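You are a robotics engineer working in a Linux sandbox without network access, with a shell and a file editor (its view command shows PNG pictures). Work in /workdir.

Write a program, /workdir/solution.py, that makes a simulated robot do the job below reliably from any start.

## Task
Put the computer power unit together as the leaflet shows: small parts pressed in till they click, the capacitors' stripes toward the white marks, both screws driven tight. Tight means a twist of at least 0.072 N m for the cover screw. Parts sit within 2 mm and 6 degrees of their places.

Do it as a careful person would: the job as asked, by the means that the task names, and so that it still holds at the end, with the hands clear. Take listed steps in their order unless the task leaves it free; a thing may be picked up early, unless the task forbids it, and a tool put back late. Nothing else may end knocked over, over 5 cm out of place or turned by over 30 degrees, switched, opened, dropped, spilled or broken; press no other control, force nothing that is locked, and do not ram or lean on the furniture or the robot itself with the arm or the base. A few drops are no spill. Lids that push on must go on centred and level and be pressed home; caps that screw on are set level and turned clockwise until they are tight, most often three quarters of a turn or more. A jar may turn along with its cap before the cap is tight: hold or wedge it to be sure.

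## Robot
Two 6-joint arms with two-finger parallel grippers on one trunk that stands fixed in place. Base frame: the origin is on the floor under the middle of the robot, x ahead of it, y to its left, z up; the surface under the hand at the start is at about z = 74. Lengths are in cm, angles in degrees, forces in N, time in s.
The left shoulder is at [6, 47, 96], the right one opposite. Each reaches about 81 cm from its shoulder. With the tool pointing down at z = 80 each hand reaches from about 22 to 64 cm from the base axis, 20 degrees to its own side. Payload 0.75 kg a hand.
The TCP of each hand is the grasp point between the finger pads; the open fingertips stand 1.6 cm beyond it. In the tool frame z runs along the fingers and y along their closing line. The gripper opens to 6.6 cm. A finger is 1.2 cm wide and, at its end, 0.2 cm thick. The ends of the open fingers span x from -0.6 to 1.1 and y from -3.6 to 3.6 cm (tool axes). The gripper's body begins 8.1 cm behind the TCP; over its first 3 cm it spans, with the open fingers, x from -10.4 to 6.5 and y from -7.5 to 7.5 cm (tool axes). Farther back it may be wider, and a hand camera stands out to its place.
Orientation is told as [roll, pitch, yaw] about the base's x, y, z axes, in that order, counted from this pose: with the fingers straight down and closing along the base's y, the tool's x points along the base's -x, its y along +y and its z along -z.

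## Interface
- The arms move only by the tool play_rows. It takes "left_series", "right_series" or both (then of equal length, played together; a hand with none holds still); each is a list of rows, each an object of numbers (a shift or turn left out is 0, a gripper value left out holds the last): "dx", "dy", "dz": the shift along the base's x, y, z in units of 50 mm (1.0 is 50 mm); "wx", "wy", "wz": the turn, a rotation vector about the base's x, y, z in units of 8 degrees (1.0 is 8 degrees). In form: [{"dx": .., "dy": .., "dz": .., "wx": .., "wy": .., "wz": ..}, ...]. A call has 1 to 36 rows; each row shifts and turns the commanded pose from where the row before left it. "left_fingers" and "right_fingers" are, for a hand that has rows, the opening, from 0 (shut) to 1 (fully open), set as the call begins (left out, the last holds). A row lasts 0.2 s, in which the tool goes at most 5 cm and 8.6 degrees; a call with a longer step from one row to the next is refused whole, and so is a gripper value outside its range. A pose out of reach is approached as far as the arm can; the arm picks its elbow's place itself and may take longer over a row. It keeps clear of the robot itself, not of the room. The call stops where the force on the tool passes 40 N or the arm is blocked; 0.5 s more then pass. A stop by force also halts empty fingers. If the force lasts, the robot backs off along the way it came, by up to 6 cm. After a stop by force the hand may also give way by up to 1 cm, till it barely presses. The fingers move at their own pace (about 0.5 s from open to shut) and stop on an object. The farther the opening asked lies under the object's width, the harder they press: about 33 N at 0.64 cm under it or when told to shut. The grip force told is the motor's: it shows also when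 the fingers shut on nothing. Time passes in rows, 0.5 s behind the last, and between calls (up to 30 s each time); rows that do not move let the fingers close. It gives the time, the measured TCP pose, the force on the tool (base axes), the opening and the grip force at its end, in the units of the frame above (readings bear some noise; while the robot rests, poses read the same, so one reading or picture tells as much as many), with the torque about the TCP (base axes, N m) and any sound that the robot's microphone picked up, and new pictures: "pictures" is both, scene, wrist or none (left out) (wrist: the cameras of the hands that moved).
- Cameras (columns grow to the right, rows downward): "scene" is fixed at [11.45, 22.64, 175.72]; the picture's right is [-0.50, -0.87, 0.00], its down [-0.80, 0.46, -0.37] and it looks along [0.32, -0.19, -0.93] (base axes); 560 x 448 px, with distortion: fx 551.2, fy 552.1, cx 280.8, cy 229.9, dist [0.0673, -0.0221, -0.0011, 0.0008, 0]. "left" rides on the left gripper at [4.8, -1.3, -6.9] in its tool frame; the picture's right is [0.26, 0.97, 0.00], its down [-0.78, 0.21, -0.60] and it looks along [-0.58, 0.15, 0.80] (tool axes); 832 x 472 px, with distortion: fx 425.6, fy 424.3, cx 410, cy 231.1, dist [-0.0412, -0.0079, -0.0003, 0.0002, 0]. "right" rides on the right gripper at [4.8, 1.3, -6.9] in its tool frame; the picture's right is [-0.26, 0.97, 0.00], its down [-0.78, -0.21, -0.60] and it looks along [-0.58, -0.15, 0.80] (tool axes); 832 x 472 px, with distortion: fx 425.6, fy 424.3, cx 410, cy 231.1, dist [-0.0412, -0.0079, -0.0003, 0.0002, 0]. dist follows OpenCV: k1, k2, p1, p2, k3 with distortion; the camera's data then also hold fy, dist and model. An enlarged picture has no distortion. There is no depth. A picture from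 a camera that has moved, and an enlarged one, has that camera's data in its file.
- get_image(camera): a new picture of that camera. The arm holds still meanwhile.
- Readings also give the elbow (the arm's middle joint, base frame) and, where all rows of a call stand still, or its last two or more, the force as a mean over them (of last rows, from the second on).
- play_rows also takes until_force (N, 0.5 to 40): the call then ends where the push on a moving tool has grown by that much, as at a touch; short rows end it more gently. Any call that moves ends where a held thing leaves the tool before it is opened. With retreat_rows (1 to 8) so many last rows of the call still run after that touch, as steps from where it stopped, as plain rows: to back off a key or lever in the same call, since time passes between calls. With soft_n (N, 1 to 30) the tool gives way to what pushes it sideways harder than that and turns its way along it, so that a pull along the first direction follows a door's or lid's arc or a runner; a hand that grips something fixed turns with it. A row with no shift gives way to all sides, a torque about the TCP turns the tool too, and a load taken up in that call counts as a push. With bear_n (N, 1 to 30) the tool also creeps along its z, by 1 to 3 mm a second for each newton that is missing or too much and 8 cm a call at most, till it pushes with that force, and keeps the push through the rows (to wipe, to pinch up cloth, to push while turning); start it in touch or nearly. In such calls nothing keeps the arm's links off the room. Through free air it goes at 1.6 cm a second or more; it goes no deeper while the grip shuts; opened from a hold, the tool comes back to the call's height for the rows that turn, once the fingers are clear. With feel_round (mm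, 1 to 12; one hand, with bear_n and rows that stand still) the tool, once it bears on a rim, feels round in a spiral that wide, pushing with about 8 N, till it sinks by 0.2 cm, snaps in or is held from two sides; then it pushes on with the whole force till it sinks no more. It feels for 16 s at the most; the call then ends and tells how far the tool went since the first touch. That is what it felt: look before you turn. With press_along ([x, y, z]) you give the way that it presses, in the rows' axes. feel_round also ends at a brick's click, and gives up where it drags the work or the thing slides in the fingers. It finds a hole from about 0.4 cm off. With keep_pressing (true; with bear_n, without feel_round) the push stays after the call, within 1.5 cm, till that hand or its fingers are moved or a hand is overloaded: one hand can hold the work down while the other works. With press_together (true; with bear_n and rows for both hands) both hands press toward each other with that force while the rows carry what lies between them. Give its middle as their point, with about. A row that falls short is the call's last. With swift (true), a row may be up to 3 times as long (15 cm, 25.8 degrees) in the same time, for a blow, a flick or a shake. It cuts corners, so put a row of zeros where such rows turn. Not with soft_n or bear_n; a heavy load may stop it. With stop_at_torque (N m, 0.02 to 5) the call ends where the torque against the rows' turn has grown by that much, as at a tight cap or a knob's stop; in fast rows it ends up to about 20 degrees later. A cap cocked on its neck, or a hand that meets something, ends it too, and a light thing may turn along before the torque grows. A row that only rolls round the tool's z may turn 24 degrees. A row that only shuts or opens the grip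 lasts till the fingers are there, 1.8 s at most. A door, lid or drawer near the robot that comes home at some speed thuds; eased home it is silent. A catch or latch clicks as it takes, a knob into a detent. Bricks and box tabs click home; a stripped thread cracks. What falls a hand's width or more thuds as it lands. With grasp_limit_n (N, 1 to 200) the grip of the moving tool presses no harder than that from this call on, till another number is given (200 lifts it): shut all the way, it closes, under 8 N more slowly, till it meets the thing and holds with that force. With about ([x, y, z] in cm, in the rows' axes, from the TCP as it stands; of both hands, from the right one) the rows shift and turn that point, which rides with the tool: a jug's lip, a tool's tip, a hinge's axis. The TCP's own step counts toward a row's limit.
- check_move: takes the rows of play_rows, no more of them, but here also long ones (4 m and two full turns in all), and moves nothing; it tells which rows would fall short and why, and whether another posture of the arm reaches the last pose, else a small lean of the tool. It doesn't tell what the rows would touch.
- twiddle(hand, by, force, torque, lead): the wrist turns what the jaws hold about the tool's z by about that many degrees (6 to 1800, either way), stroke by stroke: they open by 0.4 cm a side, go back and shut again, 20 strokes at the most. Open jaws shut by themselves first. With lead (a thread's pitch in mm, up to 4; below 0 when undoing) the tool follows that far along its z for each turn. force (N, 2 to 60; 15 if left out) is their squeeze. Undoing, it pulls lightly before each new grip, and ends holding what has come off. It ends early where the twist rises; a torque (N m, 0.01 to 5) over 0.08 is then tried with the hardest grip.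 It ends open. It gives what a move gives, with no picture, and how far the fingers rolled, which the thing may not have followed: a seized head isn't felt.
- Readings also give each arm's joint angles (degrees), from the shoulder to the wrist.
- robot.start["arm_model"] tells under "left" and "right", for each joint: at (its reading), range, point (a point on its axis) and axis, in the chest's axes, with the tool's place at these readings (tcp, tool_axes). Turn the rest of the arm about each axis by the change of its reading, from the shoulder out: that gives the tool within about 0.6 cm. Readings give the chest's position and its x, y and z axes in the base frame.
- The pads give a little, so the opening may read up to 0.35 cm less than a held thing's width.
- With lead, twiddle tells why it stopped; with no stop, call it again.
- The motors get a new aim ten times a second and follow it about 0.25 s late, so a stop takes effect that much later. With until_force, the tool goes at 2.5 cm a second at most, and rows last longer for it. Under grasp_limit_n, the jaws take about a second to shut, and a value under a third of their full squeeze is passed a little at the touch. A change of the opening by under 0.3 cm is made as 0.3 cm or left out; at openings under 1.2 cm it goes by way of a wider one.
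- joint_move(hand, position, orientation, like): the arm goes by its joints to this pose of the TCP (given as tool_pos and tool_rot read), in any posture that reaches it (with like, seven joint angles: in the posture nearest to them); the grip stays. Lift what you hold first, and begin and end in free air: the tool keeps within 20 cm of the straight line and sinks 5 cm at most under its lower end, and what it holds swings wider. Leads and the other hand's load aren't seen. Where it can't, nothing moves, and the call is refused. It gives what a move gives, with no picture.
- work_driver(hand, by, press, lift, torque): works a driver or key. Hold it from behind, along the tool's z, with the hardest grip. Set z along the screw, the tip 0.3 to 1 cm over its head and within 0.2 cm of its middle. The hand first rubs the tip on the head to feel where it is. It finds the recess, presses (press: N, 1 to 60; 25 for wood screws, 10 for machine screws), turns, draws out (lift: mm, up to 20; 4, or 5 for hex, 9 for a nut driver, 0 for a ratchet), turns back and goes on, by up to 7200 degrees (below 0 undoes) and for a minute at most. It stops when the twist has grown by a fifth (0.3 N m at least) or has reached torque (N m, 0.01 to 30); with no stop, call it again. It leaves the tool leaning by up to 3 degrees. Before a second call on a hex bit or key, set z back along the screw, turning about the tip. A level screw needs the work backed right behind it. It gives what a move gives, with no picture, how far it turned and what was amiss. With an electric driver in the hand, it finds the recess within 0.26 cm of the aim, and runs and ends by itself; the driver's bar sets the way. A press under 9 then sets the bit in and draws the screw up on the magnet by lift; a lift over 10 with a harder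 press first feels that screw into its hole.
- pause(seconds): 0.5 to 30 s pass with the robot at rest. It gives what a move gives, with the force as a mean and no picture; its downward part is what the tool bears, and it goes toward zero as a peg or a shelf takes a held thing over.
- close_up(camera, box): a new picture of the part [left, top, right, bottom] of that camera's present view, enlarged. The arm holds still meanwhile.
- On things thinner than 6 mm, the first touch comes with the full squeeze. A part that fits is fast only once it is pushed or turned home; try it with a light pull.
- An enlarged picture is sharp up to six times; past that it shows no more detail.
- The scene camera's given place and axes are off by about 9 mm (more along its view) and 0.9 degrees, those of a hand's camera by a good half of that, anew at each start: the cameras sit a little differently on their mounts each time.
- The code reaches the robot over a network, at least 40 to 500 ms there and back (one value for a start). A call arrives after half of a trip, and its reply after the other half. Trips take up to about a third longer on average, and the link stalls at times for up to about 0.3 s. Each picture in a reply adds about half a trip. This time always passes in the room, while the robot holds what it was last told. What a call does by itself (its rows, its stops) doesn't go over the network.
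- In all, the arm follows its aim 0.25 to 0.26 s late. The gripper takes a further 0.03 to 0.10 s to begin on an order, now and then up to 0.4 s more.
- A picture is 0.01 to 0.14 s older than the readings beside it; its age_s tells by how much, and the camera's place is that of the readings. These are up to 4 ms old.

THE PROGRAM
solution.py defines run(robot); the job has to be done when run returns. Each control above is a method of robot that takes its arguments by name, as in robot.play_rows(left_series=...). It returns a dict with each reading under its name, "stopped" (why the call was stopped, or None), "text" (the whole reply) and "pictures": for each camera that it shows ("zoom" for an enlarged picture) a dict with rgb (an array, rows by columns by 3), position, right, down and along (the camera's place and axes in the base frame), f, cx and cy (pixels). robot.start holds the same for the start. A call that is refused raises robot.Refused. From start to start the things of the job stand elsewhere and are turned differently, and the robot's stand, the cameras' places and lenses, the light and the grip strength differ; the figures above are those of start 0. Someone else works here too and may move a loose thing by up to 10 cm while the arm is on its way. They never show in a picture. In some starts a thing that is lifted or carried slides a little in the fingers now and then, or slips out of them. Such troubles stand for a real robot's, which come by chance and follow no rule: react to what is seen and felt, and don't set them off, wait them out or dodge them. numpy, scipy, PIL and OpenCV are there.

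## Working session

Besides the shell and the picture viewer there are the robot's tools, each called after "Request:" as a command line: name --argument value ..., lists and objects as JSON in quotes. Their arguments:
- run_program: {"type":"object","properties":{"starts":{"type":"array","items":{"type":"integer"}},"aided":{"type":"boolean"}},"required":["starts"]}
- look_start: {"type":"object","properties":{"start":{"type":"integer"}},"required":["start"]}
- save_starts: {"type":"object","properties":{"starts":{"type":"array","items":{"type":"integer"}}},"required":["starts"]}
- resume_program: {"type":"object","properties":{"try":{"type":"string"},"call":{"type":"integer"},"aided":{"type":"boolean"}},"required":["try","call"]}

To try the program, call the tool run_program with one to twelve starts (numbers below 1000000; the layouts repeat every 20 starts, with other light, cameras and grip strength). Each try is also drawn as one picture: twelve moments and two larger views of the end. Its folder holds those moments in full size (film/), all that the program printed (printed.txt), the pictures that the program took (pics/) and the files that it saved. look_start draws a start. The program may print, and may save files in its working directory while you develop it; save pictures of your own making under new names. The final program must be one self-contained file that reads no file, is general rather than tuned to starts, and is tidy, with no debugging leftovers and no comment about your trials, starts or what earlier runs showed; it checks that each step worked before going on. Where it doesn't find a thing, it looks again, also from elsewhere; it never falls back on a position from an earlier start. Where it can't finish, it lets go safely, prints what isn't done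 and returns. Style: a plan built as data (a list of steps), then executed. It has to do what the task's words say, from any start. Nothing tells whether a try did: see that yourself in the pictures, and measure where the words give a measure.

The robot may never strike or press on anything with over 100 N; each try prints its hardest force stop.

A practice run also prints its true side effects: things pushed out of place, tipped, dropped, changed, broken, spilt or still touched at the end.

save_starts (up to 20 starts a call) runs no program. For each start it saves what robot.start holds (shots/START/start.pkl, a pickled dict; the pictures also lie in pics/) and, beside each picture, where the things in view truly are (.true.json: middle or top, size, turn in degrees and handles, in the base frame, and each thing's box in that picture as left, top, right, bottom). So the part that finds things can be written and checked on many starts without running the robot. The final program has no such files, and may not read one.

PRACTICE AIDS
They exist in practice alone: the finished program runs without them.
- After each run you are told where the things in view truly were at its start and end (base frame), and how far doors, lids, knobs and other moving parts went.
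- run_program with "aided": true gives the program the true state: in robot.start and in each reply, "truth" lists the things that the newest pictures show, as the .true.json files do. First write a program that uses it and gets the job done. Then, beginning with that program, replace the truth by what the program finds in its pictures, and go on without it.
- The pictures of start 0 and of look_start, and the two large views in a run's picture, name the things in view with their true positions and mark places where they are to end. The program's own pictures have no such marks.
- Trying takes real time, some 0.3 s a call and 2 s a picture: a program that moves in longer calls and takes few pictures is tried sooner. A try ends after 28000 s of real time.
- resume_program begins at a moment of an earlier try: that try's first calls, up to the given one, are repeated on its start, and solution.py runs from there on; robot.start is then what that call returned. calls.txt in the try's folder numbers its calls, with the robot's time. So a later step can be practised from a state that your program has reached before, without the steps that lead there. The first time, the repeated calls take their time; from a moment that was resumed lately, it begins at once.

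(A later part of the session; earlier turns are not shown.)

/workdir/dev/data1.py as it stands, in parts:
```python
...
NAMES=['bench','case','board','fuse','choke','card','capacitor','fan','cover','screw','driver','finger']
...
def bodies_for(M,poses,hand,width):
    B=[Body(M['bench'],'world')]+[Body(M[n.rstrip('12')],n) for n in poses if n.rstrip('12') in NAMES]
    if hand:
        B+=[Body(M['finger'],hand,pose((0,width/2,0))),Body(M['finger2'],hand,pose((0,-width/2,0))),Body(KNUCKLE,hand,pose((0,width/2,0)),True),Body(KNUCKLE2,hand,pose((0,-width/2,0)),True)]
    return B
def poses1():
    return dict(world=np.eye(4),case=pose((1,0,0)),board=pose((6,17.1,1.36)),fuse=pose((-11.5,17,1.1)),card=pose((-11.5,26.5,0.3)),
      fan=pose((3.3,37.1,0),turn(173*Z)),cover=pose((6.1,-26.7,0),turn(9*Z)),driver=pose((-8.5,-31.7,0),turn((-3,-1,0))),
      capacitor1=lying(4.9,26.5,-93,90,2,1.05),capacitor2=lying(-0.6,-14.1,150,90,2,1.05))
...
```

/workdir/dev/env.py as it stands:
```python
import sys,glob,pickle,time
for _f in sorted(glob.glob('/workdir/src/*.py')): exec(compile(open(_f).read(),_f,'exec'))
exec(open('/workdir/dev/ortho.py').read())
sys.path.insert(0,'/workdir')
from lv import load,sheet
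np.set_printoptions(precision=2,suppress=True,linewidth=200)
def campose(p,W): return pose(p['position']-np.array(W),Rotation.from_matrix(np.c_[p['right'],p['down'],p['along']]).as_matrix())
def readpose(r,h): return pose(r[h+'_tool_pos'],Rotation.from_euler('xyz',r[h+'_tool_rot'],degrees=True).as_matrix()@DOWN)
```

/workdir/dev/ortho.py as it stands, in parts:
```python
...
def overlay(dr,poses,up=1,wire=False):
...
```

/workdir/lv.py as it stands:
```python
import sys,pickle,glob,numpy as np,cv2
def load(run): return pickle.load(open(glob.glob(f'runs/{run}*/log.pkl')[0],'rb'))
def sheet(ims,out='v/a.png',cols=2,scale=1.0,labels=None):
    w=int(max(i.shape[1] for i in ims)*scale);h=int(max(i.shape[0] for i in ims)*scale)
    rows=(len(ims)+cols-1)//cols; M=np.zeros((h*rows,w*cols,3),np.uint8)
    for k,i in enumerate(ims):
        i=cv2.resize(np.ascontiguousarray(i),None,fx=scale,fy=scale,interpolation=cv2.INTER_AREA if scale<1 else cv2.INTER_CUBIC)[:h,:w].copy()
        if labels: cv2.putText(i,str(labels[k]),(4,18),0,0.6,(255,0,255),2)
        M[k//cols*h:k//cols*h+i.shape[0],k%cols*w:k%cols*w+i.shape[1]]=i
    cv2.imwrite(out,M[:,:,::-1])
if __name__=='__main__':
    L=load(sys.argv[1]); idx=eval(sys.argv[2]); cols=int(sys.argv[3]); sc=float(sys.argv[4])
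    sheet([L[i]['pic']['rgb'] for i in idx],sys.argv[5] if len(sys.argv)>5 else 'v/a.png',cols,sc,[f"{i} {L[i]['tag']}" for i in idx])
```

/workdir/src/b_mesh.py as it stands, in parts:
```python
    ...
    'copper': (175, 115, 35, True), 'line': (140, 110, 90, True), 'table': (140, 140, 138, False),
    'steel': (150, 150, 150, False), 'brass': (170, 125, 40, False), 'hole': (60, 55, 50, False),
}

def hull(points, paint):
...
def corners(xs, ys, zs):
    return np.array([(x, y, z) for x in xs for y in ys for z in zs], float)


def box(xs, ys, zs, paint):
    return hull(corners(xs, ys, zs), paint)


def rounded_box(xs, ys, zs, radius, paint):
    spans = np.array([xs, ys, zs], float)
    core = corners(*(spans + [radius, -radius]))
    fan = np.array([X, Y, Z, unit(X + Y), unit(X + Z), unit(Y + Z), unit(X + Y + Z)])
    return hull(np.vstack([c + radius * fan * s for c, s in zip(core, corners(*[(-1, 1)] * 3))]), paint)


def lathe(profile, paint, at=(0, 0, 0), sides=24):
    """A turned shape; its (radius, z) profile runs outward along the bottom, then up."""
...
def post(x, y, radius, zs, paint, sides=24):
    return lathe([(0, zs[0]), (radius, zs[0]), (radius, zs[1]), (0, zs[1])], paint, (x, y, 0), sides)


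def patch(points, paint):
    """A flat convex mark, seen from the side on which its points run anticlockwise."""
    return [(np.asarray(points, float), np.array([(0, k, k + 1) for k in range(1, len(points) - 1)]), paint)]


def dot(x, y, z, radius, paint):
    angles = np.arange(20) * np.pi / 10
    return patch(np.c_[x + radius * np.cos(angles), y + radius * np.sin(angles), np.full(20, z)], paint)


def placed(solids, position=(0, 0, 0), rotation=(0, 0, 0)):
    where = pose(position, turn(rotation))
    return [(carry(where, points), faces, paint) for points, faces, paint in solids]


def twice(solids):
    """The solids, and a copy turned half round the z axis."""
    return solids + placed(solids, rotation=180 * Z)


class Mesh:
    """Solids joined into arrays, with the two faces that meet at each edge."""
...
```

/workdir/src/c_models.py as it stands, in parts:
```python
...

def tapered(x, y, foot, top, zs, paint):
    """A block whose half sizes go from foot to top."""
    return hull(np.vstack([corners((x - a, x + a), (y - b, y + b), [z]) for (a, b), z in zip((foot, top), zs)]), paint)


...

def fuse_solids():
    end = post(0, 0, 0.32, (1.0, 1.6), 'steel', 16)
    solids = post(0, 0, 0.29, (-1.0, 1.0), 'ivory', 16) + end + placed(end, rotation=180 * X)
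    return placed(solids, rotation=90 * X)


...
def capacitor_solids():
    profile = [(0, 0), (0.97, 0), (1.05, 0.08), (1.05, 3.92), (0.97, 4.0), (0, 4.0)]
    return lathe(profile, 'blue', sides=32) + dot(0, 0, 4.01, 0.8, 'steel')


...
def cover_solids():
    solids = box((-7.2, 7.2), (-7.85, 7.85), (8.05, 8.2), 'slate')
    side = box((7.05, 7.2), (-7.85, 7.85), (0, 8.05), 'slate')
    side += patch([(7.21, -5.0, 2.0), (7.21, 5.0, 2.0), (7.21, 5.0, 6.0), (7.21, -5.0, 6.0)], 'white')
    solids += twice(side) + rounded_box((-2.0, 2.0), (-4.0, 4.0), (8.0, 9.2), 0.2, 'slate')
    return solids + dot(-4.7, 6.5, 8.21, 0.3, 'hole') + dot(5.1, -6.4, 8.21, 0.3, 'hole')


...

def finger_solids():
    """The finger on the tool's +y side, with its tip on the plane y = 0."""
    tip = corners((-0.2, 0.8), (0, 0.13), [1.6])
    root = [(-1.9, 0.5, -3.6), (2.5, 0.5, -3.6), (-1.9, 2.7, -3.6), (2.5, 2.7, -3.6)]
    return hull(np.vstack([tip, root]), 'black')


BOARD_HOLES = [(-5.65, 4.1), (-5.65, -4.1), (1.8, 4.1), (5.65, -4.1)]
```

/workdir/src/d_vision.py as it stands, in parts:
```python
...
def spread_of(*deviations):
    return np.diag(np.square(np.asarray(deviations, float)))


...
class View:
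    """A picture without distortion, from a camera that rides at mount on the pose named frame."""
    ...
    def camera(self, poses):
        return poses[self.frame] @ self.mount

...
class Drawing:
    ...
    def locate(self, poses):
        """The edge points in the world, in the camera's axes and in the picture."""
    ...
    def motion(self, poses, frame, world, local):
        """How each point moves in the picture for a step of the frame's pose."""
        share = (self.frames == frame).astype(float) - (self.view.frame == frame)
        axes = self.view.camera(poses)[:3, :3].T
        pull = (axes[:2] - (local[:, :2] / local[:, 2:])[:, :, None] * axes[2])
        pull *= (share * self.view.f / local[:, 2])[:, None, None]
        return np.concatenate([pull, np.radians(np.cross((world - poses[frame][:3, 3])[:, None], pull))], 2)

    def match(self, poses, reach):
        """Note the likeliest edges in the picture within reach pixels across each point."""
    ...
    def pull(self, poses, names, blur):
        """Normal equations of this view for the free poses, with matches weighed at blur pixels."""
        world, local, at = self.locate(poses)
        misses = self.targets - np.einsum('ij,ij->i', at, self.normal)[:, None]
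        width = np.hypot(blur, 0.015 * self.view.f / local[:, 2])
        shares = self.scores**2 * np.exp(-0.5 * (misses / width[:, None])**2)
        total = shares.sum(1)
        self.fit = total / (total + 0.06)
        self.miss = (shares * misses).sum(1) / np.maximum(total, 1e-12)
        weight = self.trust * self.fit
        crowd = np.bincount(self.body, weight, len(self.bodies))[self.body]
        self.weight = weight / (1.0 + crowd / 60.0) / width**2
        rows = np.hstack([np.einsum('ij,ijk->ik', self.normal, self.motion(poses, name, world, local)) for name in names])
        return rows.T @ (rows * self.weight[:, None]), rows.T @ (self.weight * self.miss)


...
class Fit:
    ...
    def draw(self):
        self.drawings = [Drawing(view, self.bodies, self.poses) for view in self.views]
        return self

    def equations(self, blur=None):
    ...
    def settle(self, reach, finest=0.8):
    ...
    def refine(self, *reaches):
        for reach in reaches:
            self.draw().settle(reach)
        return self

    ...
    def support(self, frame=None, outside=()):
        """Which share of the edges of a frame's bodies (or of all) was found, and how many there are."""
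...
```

View /workdir/v/a.png

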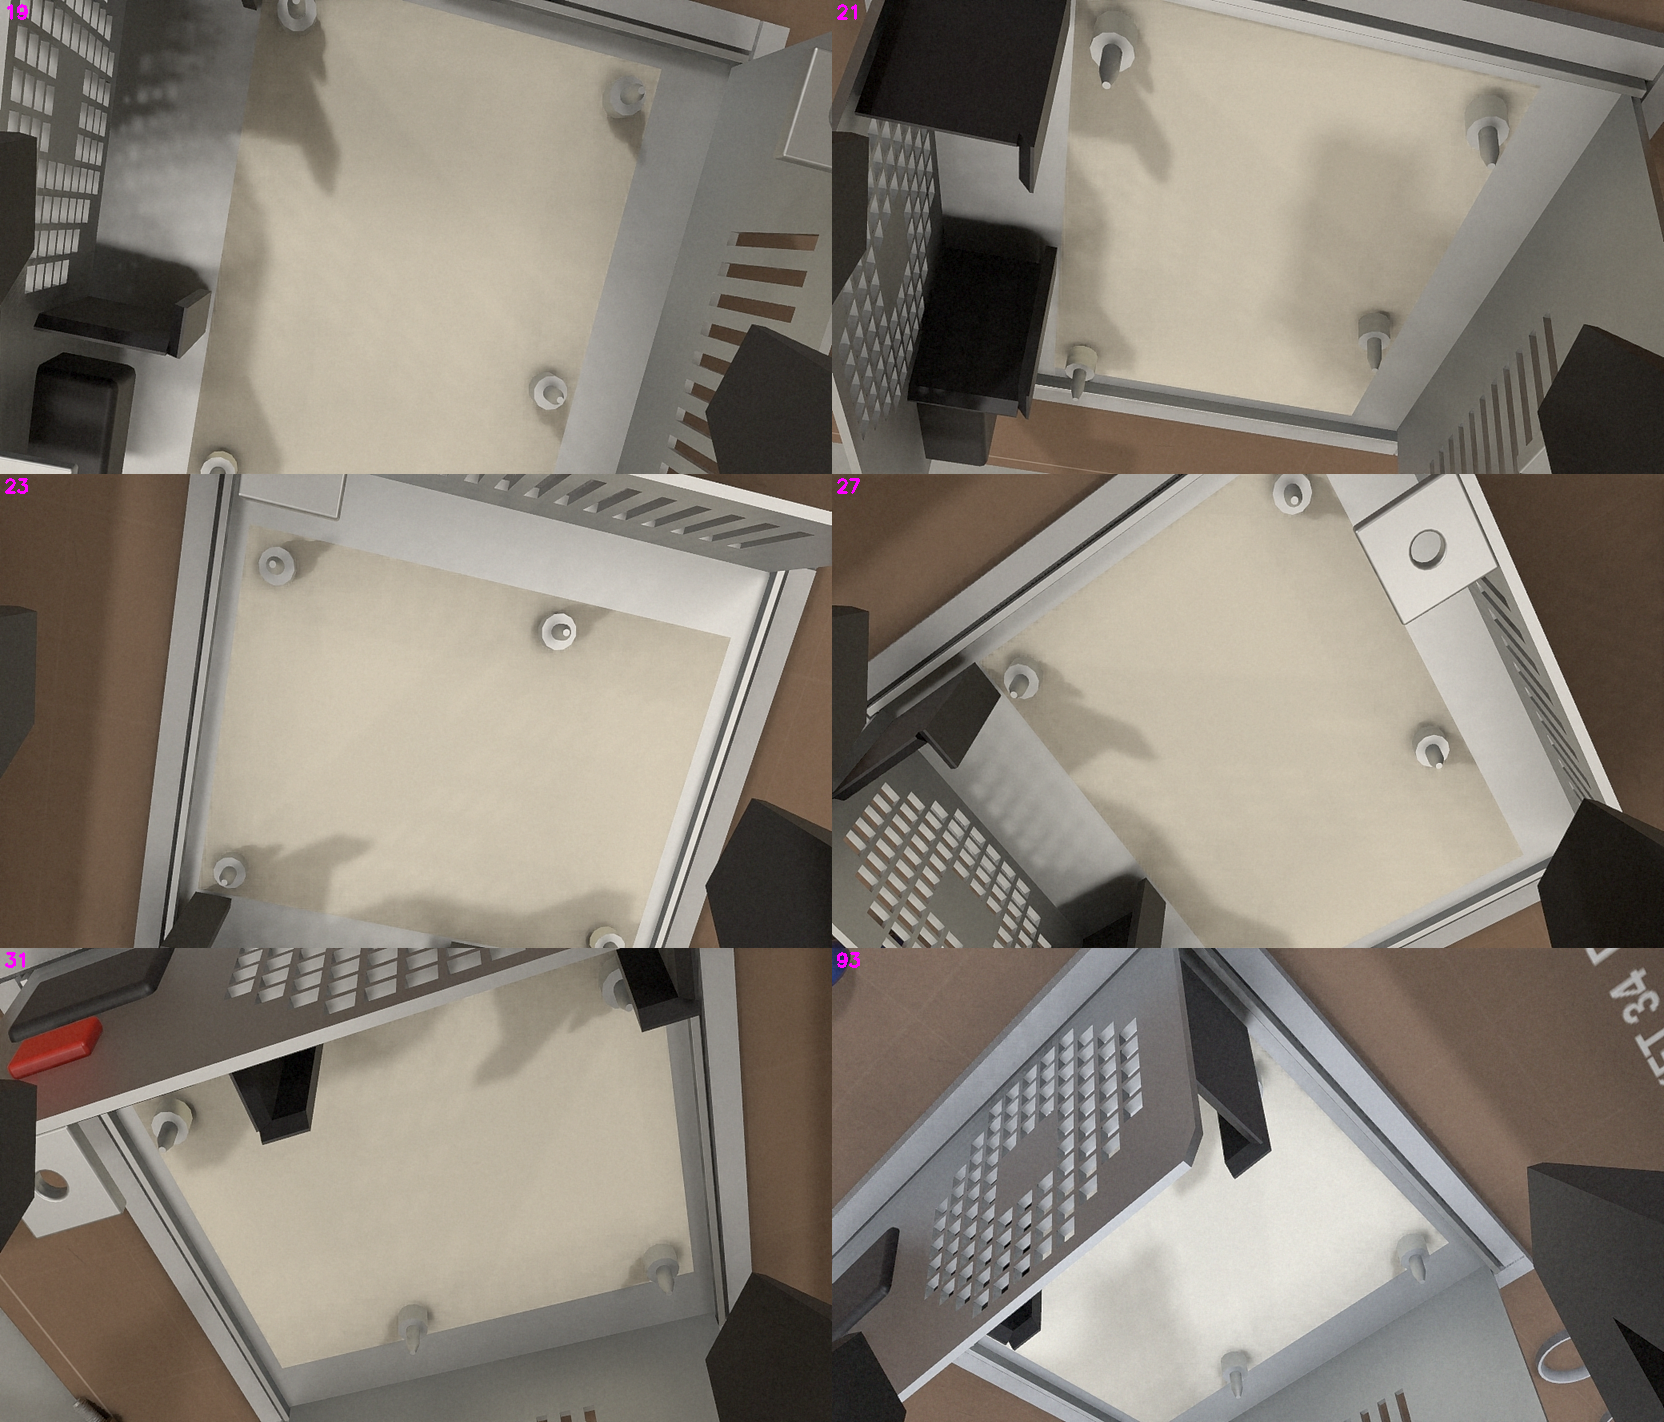

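```bash
cd /workdir && cat > dev/tune.py <<'E'
# tunes the float literals of src/c_models.py against a list of Fit objects (bodies carry mesh.name)
import re
SRC='/workdir/src/c_models.py'
def literals(text):
    """groups: (function name, line number, abs value) -> list of (start,end)"""
    groups={}; fn=None; pos=0
    for ln,line in enumerate(text.split('\n')):
        m=re.match(r'def (\w+)',line)
        if m: fn=m.group(1)
        elif re.match(r'[A-Z_, ]+ =',line): fn='global'
        if '#' not in line and '"""' not in line:
            for m in re.finditer(r'(?<![\w.])\d+\.\d+(?![\w.])',line):
                v=float(m.group())
                if v>0.025 and fn: groups.setdefault((fn,ln,v),[]).append((pos+m.start(),pos+m.end()))
        pos+=len(line)+1
    return groups
def subst(text,groups,vals,fmt=repr):
    ed=sorted((s,e,v) for g,v in zip(groups.values(),vals) for s,e in g)
    out='';last=0
    for s,e,v in ed: out+=text[last:s]+fmt(v); last=e
    return out+text[last:]
def solids_of(g,name):
    if name=='finger2': return [(p*(1,-1,1),f[:,::-1],c) for p,f,c in g['finger_solids']()]
    return g[name+'_solids']()
def make(text,names):
    g=dict(globals()); exec(text,g); M={}
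    for n in names: M[n]=Mesh(solids_of(g,n)); M[n].name=n
    return M
def points_of(text,names):
    g=dict(globals()); exec(text,g)
    return {n:np.vstack([s[0] for s in solids_of(g,n)]) for n in names}
def tune(fits,which,reaches,sd=0.2,write=True,keep=()):
    text=open(SRC).read(); G=literals(text); keys=list(G)
    names=sorted({b.mesh.name for f in fits for b in f.bodies if hasattr(b.mesh,'name')})
    v0=np.array([k[2] for k in keys]); v=v0.copy()
    base=points_of(text,names); D={n:{} for n in names}; free=[]
    for i,k in enumerate(keys):
        if not (k[0]=='global' or k[0].replace('_solids','') in which) or k[2] in keep: continue
        u=v0.copy(); u[i]+=0.004
        cand=names if k[0]=='global' else [n for n in names if n.rstrip('2')==k[0].replace('_solids','')]
        P=points_of(subst(text,G,[float(x) for x in u]),cand); used=False
        for n in cand:
            d=(P[n]-base[n])/0.004
            if np.abs(d).max()>1e-6: D[n][len(free)]=d; used=True
        if used: free.append(i)
    m=len(free); D={n:(np.array(list(d)),np.array(list(d.values()))) for n,d in D.items() if d}
    for reach in reaches:
        M=make(subst(text,G,[float(x) for x in v]),names)
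        S=np.eye(m)/sd**2; b=(v0-v)[free]/sd**2; sup=[]
        for f in fits:
            f.bodies=[x._replace(mesh=M[x.mesh.name]) if hasattr(x.mesh,'name') else x for x in f.bodies]
            f.draw().settle(5); sup.append(f.support()[0])
            H,g=f.equations(None); A=np.zeros((m,m)); B=np.zeros((m,len(g))); a=np.zeros(m)
            for d in f.drawings:
                r=max(3,reach*d.view.f/950); d.match(f.poses,r); h2,g2=d.pull(f.poses,f.names,max(0.8,r/2.5)); H=H+h2; g=g+g2
                world,local,at=d.locate(f.poses)
                Jx=np.hstack([np.einsum('ij,ijk->ik',d.normal,d.motion(f.poses,n,world,local)) for n in f.names])
                axes=d.view.camera(f.poses)[:3,:3].T
                pull=np.einsum('ij,ijk->ik',d.normal,axes[:2]-(local[:,:2]/local[:,2:])[:,:,None]*axes[2])*(d.view.f/local[:,2:])
                Jp=np.zeros((len(at),m))
                for k,body in enumerate(f.bodies):
                    n=getattr(body.mesh,'name',None); mine=np.flatnonzero(d.body==k)
                    if n not in D or not len(mine): continue
                    e=body.mesh.edges[d.edge[mine]]; t=d.part[mine][None,:,None]
                    dP=D[n][1][:,e[:,0]]*(1-t)+D[n][1][:,e[:,1]]*t
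                    R=(f.poses[body.frame]@body.offset)[:3,:3]
                    Jp[mine[:,None],D[n][0]]=np.einsum('pij,ij->ip',dP,pull[mine]@R)
                W=d.weight*getattr(f,'worth',1.0)
                A+=Jp.T@(Jp*W[:,None]); B+=Jp.T@(Jx*W[:,None]); a+=Jp.T@(W*d.miss)
            K=B@np.linalg.inv(H); S+=A-K@B.T; b+=a-K@g; f.drawings=[]
        step=np.linalg.solve(S,b); v[free]+=np.clip(step*(1.6 if reach>6 else 1.2),-0.15,0.15); v=np.maximum(v,0.011)
        print('reach',reach,'support %.3f'%np.mean(sup),'max step %.3f'%np.abs(step).max(),flush=True)
    sdv=np.sqrt(np.diag(np.linalg.inv(S)))
    print(' '.join('L%d:%g>%.2f(%.2f)'%(keys[i][1]+1,v0[i],v[i],s) for i,s in zip(free,sdv) if abs(v[i]-v0[i])>0.06))
    new=subst(text,G,v,lambda x:repr(round(float(x),2)))
    if write: open(SRC,'w').write(new)
    M=make(new,names)
    for f in fits: f.bodies=[x._replace(mesh=M[x.mesh.name]) if hasattr(x.mesh,'name') else x for x in f.bodies]
E
rm -f v/a.png && python3 -c "
import cv2
from lv import sheet,load
L=load('006')
import numpy as np
idx=(1,5,9,13,45,47,51,55)
ims=[L[i]['pic']['rgb'] for i in idx]
ims=[(255*(i/255.)**0.8).astype(np.uint8) for i in ims]
sheet(ims,'v/a.png',2,0.9,idx)
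"
```

```text
(no output)
```

View /workdir/v/a.png

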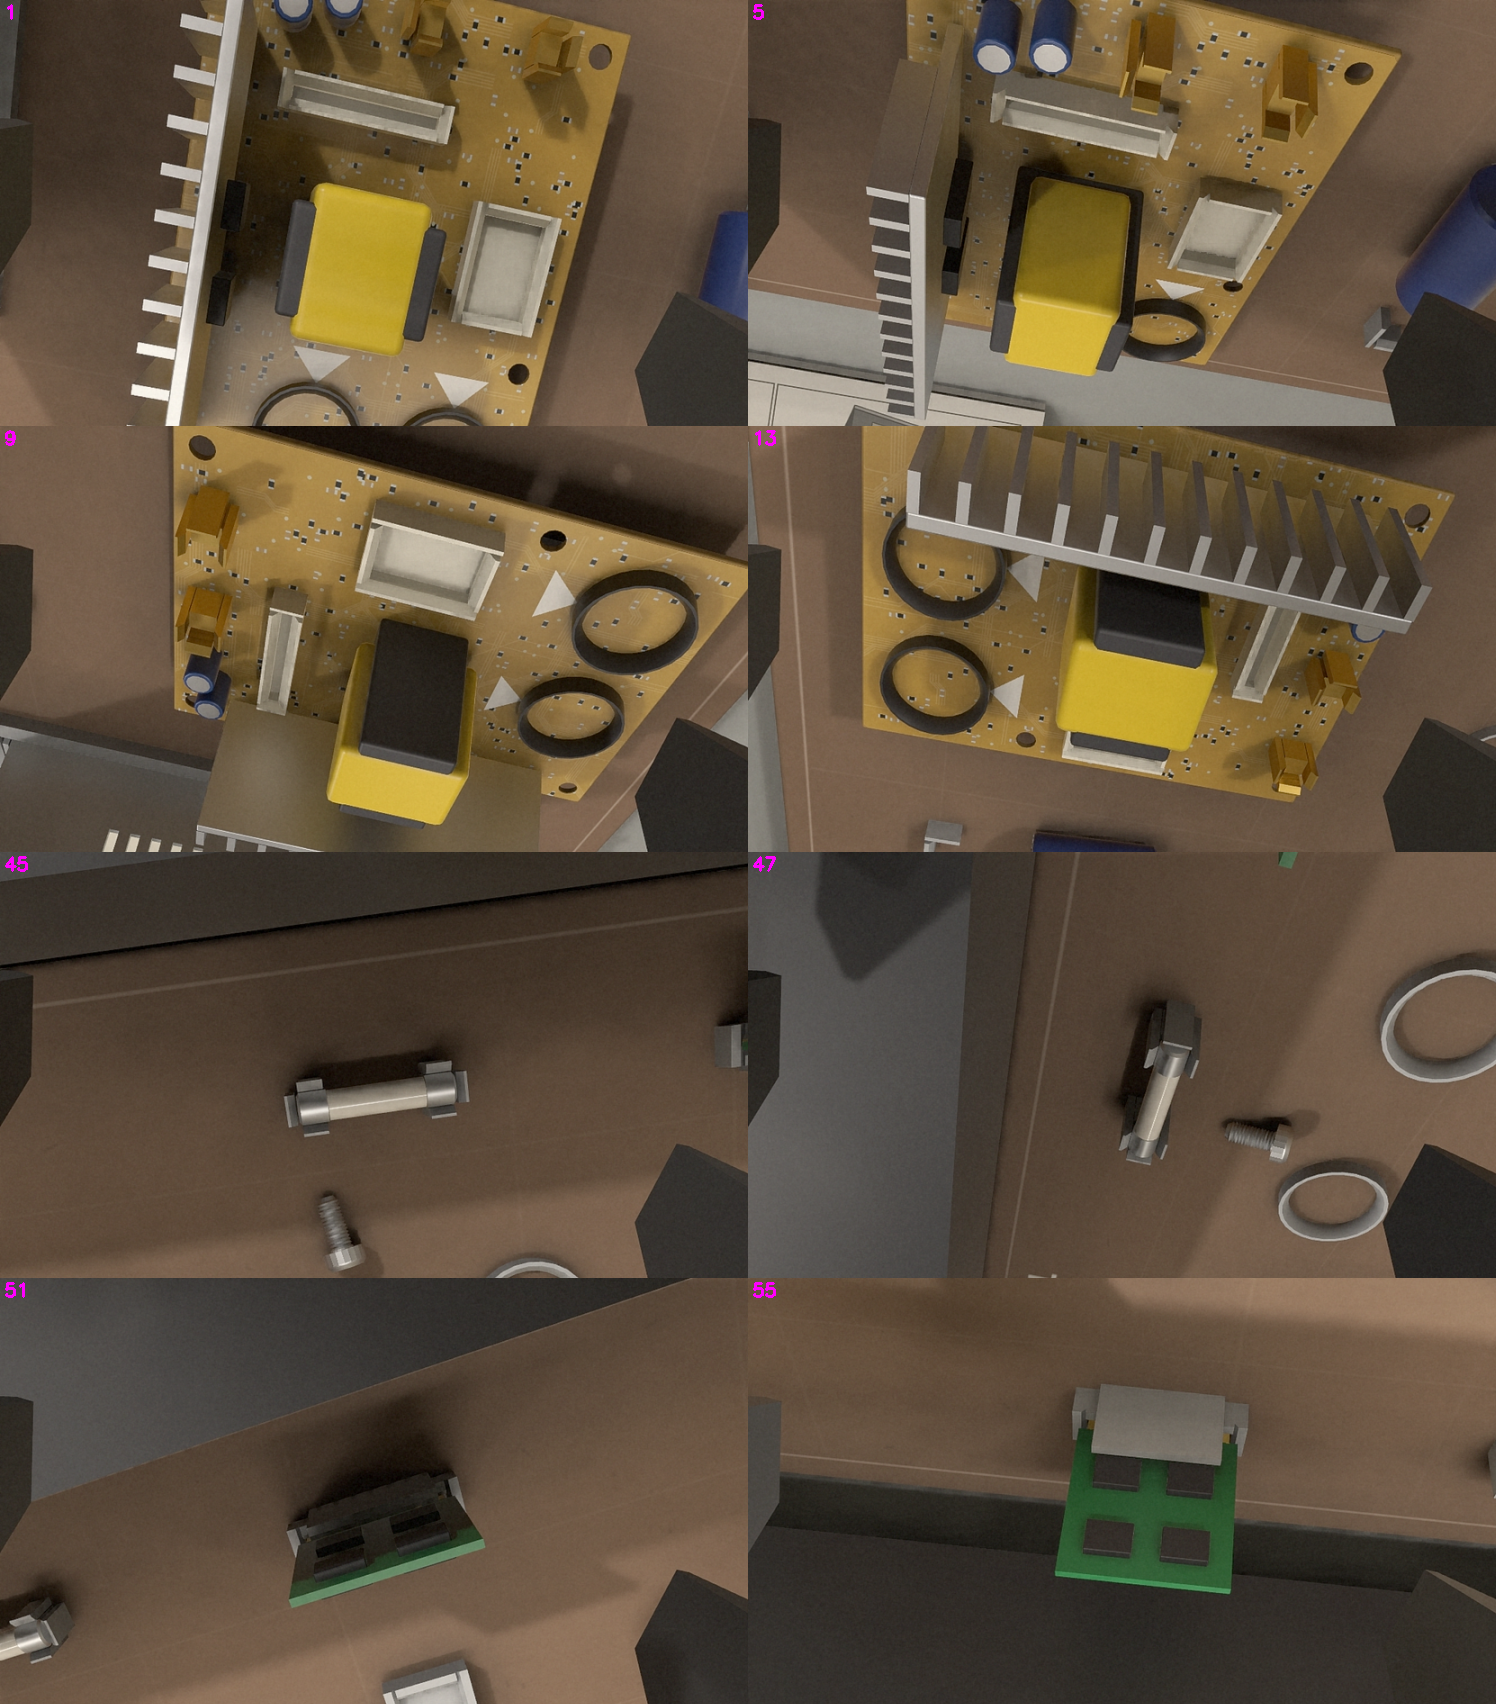

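```bash
cd /workdir && python3 - <<'E'
s=open('src/c_models.py').read()
head=s[:s.index('def tapered')]
body='''BOARD_HOLES = [(-5.65, 4.1), (-5.65, -4.1), (1.8, 4.1), (5.65, -4.1)]
BOARD_SEAT = (0, 0.55, 1.06)
RINGS = [(4.35, 2.67), (4.35, -0.87)]
CHOKE_SOCKET = (-0.6, 2.93)
CARD_SLOT = (-3.42, -0.97)
FUSE_CLIPS = (-5.2, 1.4)
SCREW_HOLE = (-4.9, 6.45)
SPARE_RINGS = [(-6.0, 14.0), (-6.0, 20.01)]
SPARE_SOCKET = (-6.0, 26.5)
SCREW_STANDS = [(-9.0, -13.5), (-9.0, -18.5)]
DRIVER_STAND = (-9.0, -31.0)


def flared_ring(at, foot, top, height, paint):
    """A ring; foot and top give its inner and outer radius."""
    return lathe([(foot[1], 0), (top[1], height), (top[0], height), (foot[0], 0)], paint, (*at, 0))


def tray(at, levels, paint):
    """An oblong socket; levels give half sizes and height, up the outside and down the inside."""
    points = np.array([(sx * a, sy * b, z) for a, b, z in levels for sx, sy in ((1, -1), (1, 1), (-1, 1), (-1, -1))])
    faces = [(len(points) - 4, len(points) - 3, len(points) - 2), (len(points) - 4, len(points) - 2, len(points) - 1)]
    for a in range(len(points) - 4):
        b = a // 4 * 4 + (a + 1) % 4
        faces += [(a, b, b + 4), (a, b + 4, a + 4)]
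    return [(points + (*at, 0), np.array(faces), paint)]


def leaf(half_width, levels, paint):
    """A bent strip; levels give its inner x, outer x and height."""
    return [solid for low, high in zip(levels, levels[1:]) for solid in
            hull([(x, y, level[2]) for level in (low, high) for x in level[:2] for y in (-half_width, half_width)], paint)]


def mirrored(solids):
    return [(points * (1, -1, 1), faces[:, ::-1], paint) for points, faces, paint in solids]


def bench_solids():
    solids = box((-15, 15), (-38, 38), (-1.2, 0), 'brown')
    solids += twice(sheet_at((14.15, 14.25), (-36, 36), 0.01, 'line'))
    solids += twice(sheet_at((-13, 13), (37.15, 37.25), 0.01, 'line'))
    fence = box((7.3, 7.9), (-7.7, 7.7), (0, 0.5), 'grey')
    fence += box((-7.9, 7.9), (7.7, 8.3), (0, 0.5), 'grey')
    solids += placed(twice(fence), (1, 0, 0))
    for at in SPARE_RINGS:
        solids += flared_ring(at, (1.1, 1.3), (1.29, 1.42), 0.5, 'grey')
    solids += tray(SPARE_SOCKET, [(1.3, 0.9, 0), (1.42, 1.05, 0.6), (1.31, 0.93, 0.6), (1.14, 0.74, 0.1)], 'grey')
    bracket = box((4.05, 4.35), (0.6, 1.6), (0, 0.61), 'grey') + box((3.3, 4.35), (1.3, 1.6), (0, 0.61), 'grey')
    solids += placed(twice(bracket + mirrored(bracket)), (6.0, 28.0, 0))
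    for at in SCREW_STANDS:
        solids += flared_ring(at, (0.22, 0.61), (0.3, 0.62), 1.0, 'grey')
    solids += flared_ring(DRIVER_STAND, (0.6, 1.15), (0.65, 1.16), 7.5, 'grey')
    clip = twice(leaf(0.25, [(0.33, 0.45, 0), (0.33, 0.45, 1.1), (0.55, 0.65, 1.5)], 'steel'))
    stop = leaf(0.25, [(1.65, 1.75, 0), (1.65, 1.75, 1.1), (1.82, 1.9, 1.5)], 'steel')
    solids += placed(twice(placed(clip, (0, 1.3, 0)) + placed(stop, rotation=90 * Z)), (-11.5, 17, 0))
    wall = leaf(1.5, [(0.12, 0.4, 0), (0.12, 0.4, 1.2), (0.3, 0.55, 1.5)], 'grey')
    stop = leaf(0.3, [(1.85, 2.1, 0), (1.85, 2.1, 0.9)], 'grey')
    return solids + placed(twice(wall + placed(stop, rotation=90 * Z)), (-11.5, 26.5, 0))


def case_solids():
    solids = box((-7.0, 7.0), (-7.5, 7.5), (0, 0.3), 'steel')
    outline = [(7.0, 0), (7.0, 7.9), (6.8, 8.2)]
    solids += twice(hull([(s * x, y, z) for x, z in outline for s in (-1, 1) for y in (7.25, 7.5)], 'steel'))
    solids += sheet_at((-6.4, 6.4), (-4.3, 5.45), 0.33, 'ivory')
    for x, y in BOARD_HOLES:
        peg = [(0.4, 0.3), (0.4, 0.9), (0.2, 0.9), (0.2, 1.5), (0.08, 1.9), (0, 1.9)]
        solids += lathe(peg, 'white', (x, y + BOARD_SEAT[1], 0), 12)
    tab = box((-0.8, 0.8), (-0.85, 0.81), (7.9, 8.2), 'steel') + dot(0, 0, 8.22, 0.27, 'hole')
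    solids += twice(placed(tab, (*SCREW_HOLE, 0)))
    guide = placed(leaf(1.3, [(4.1, 4.3, 0.3), (4.1, 4.3, 4.5), (4.32, 4.5, 5.3)], 'black'), (0, -0.01, 0))
    lip = leaf(0.35, [(1.35, 1.55, 0.3), (1.35, 1.55, 4.5), (1.57, 1.75, 5.3)], 'black')
    guide += placed(lip, (3.85, 0, 0), 90 * Z)
    solids += placed(guide + [(p * (-1, 1, 1), f[:, ::-1], c) for p, f, c in guide], (*FAN_SLOT, 0))
    solids += rounded_box((3.0, 6.0), (-7.8, -5.6), (2.0, 4.2), 0.15, 'black')
    return solids + box((3.7, 5.3), (-7.8, -7.4), (5.31, 6.3), 'red')


def board_solids():
    solids = box((-6.2, 6.2), (-4.65, 4.65), (-0.16, 0), 'ochre')
    for x, y in BOARD_HOLES:
        solids += dot(x, y, 0.01, 0.28, 'hole')
    for x, y in RINGS:
        solids += patch([(x - 1.47, y, 0.01), (x - 2.2, y + 0.7, 0.01), (x - 2.2, y - 0.7, 0.01)], 'white')
        solids += flared_ring((x, y), (1.1, 1.25), (1.28, 1.4), 0.5, 'black')
    solids += tray(CHOKE_SOCKET, [(1.3, 0.88, 0), (1.42, 0.98, 0.62), (1.31, 0.89, 0.62), (1.14, 0.74, 0.1)], 'ivory')
    solids += tray(CARD_SLOT, [(0.3, 2.0, 0), (0.42, 2.1, 0.7), (0.31, 2.01, 0.7), (0.11, 1.85, 0.1)], 'ivory')
    clip = twice(leaf(0.25, [(0.33, 0.45, 0), (0.33, 0.45, 1.1), (0.55, 0.65, 1.5)], 'brass'))
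    stop = leaf(0.25, [(1.65, 1.75, 0), (1.65, 1.75, 1.1), (1.82, 1.9, 1.5)], 'brass')
    solids += placed(twice(placed(clip, (0, 1.3, 0)) + placed(stop, rotation=90 * Z)), (*FUSE_CLIPS, 0))
    solids += rounded_box((-1.7, 1.3), (-1.9, 0.4), (0.3, 4.05), 0.2, 'yellow')
    solids += rounded_box((-1.25, 0.95), (-2.25, 0.8), (0.3, 3.9), 0.12, 'slate')
    solids += box((-1.9, 1.5), (-2.3, 0.85), (0, 0.3), 'black')
    solids += box((-4.6, 4.61), (-3.95, -3.7), (0, 4.25), 'steel')
    for x in np.linspace(-4.5, 4.51, 12):
        solids += box((x - 0.09, x + 0.09), (-4.65, -3.95), (0, 4.25), 'steel')
    for x in (-1.2, 1.21):
        solids += box((x - 0.5, x + 0.5), (-3.7, -3.3), (0.51, 2.0), 'black')
    for x, y in ((-5.33, -1.88), (-5.04, -2.88)):
        solids += post(x, y, 0.4, (0, 1.1), 'blue', 16) + dot(x, y, 1.12, 0.32, 'silver')
    return solids


'''
rest=s[s.index('def fuse_solids'):s.index('BOARD_HOLES = [')].rstrip()+'\n'
body=body.replace("DRIVER_STAND = (-9.0, -31.0)\n","DRIVER_STAND = (-9.0, -31.0)\nFAN_SLOT = (-2.55, -5.95)\n")
rest=rest.replace("dot(0, 0, 4.01, 0.8, 'steel')","dot(0, 0, 4.01, 0.8, 'silver')")
rest=rest.replace("""    return solids + dot(-4.7, 6.5, 8.21, 0.3, 'hole') + dot(5.1, -6.4, 8.21, 0.3, 'hole')""","""    return solids + twice(dot(*SCREW_HOLE, 8.22, 0.3, 'hole'))""")
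rest=rest.replace("rounded_box((-2.0, 2.0), (-4.0, 4.0), (8.0, 9.2), 0.2, 'slate')","rounded_box((-1.5, 1.5), (-3.0, 3.0), (8.0, 9.2), 0.15, 'slate')")
open('src/c_models.py','w').write(head+body+rest)
m=open('src/b_mesh.py').read()
m=m.replace("def dot(","def sheet_at(xs, ys, z, paint):\n    return patch(corners(xs, ys, [z])[[0, 2, 3, 1]], paint)\n\n\ndef dot(")
m=m.replace("'hole': (60, 55, 50, False),","'hole': (60, 55, 50, False),\n    'silver': (175, 175, 178, True),")
open('src/b_mesh.py','w').write(m)
E
cat > dev/fits006.py <<'E'
exec(open('/workdir/dev/env.py').read()); exec(open('/workdir/dev/data1.py').read()); exec(open('/workdir/dev/tune.py').read())
L=load('006'); tools=pickle.load(open('dev/tools006.pkl','rb')); mounts=pickle.load(open('dev/mounts1.pkl','rb'))
M=make(open(SRC).read(),NAMES+['finger2'])
def fit006(i,tool=None):
    l=L[i]; h=l['cam']; P=poses1(); P[h]=tools[i] if tool is None else tool
    V=[View(L[k]['pic'],h,mounts[h]) for k in (i,i+1)]
    w=l['read'][h+'_gripper_width']
    B=bodies_for(M,P,h,w); B=[b._replace(blind=True) if b.frame==h else b for b in B]
    bel=[Belief(h,'world',P[h],spread_of(1,1,1,3,3,3))]
    for n,s in dict(fan=(.2,.2,.02,.3,.3,3),cover=(.2,.2,.02,.2,.2,2),driver=(.3,.3,.1,2,2,1),capacitor1=(.2,.2,.02,1,1,3),capacitor2=(.2,.2,.02,1,1,3),card=(.03,.03,.03,2,2,2)).items():
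        bel.append(Belief(n,'world',P[n],spread_of(*s)))
    return Fit(V,B,P,bel)
E
cat > /tmp/t.py <<'E'
exec(open('/workdir/dev/fits006.py').read())
print(type(tools),list(tools)[:3] if isinstance(tools,dict) else len(tools), mounts.keys())
F={i:fit006(i).refine(10,6) for i in range(0,96,2)}
print({i:round(f.support()[0],2) for i,f in F.items()})
idx=(0,8,12,20,22,30)
sheet([overlay(F[i].drawings[1],F[i].poses) for i in idx],'v/a.png',2,1.0,idx)
E
rm -f v/a.png; time python3 /tmp/t.py
```

```text
<class 'dict'> [0, 2, 4] dict_keys(['left', 'right'])
{0: np.float64(0.62), 2: np.float64(0.52), 4: np.float64(0.56), 6: np.float64(0.6), 8: np.float64(0.63), 10: np.float64(0.6), 12: np.float64(0.68), 14: np.float64(0.56), 16: np.float64(0.6), 18: np.float64(0.55), 20: np.float64(0.51), 22: np.float64(0.57), 24: np.float64(0.51), 26: np.float64(0.56), 28: np.float64(0.61), 30: np.float64(0.58), 32: np.float64(0.64), 34: np.float64(0.69), 36: np.float64(0.62), 38: np.float64(0.49), 40: np.float64(0.62), 42: np.float64(0.58), 44: np.float64(0.7), 46: np.float64(0.61), 48: np.float64(0.61), 50: np.float64(0.56), 52: np.float64(0.57), 54: np.float64(0.59), 56: np.float64(0.48), 58: np.float64(0.8), 60: np.float64(0.76), 62: np.float64(0.77), 64: np.float64(0.72), 66: np.float64(0.74), 68: np.float64(0.65), 70: np.float64(0.75), 72: np.float64(0.83), 74: np.float64(0.74), 76: np.float64(0.68), 78: np.float64(0.59), 80: np.float64(0.73), 82: np.float64(0.68), 84: np.float64(0.78), 86: np.float64(0.34), 88: np.float64(0.56), 90: np.float64(0.59), 92: np.float64(0.59), 94: np.float64(0.64)}
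real	0m14.140s
user	0m23.282s
sys	0m2.106s
```

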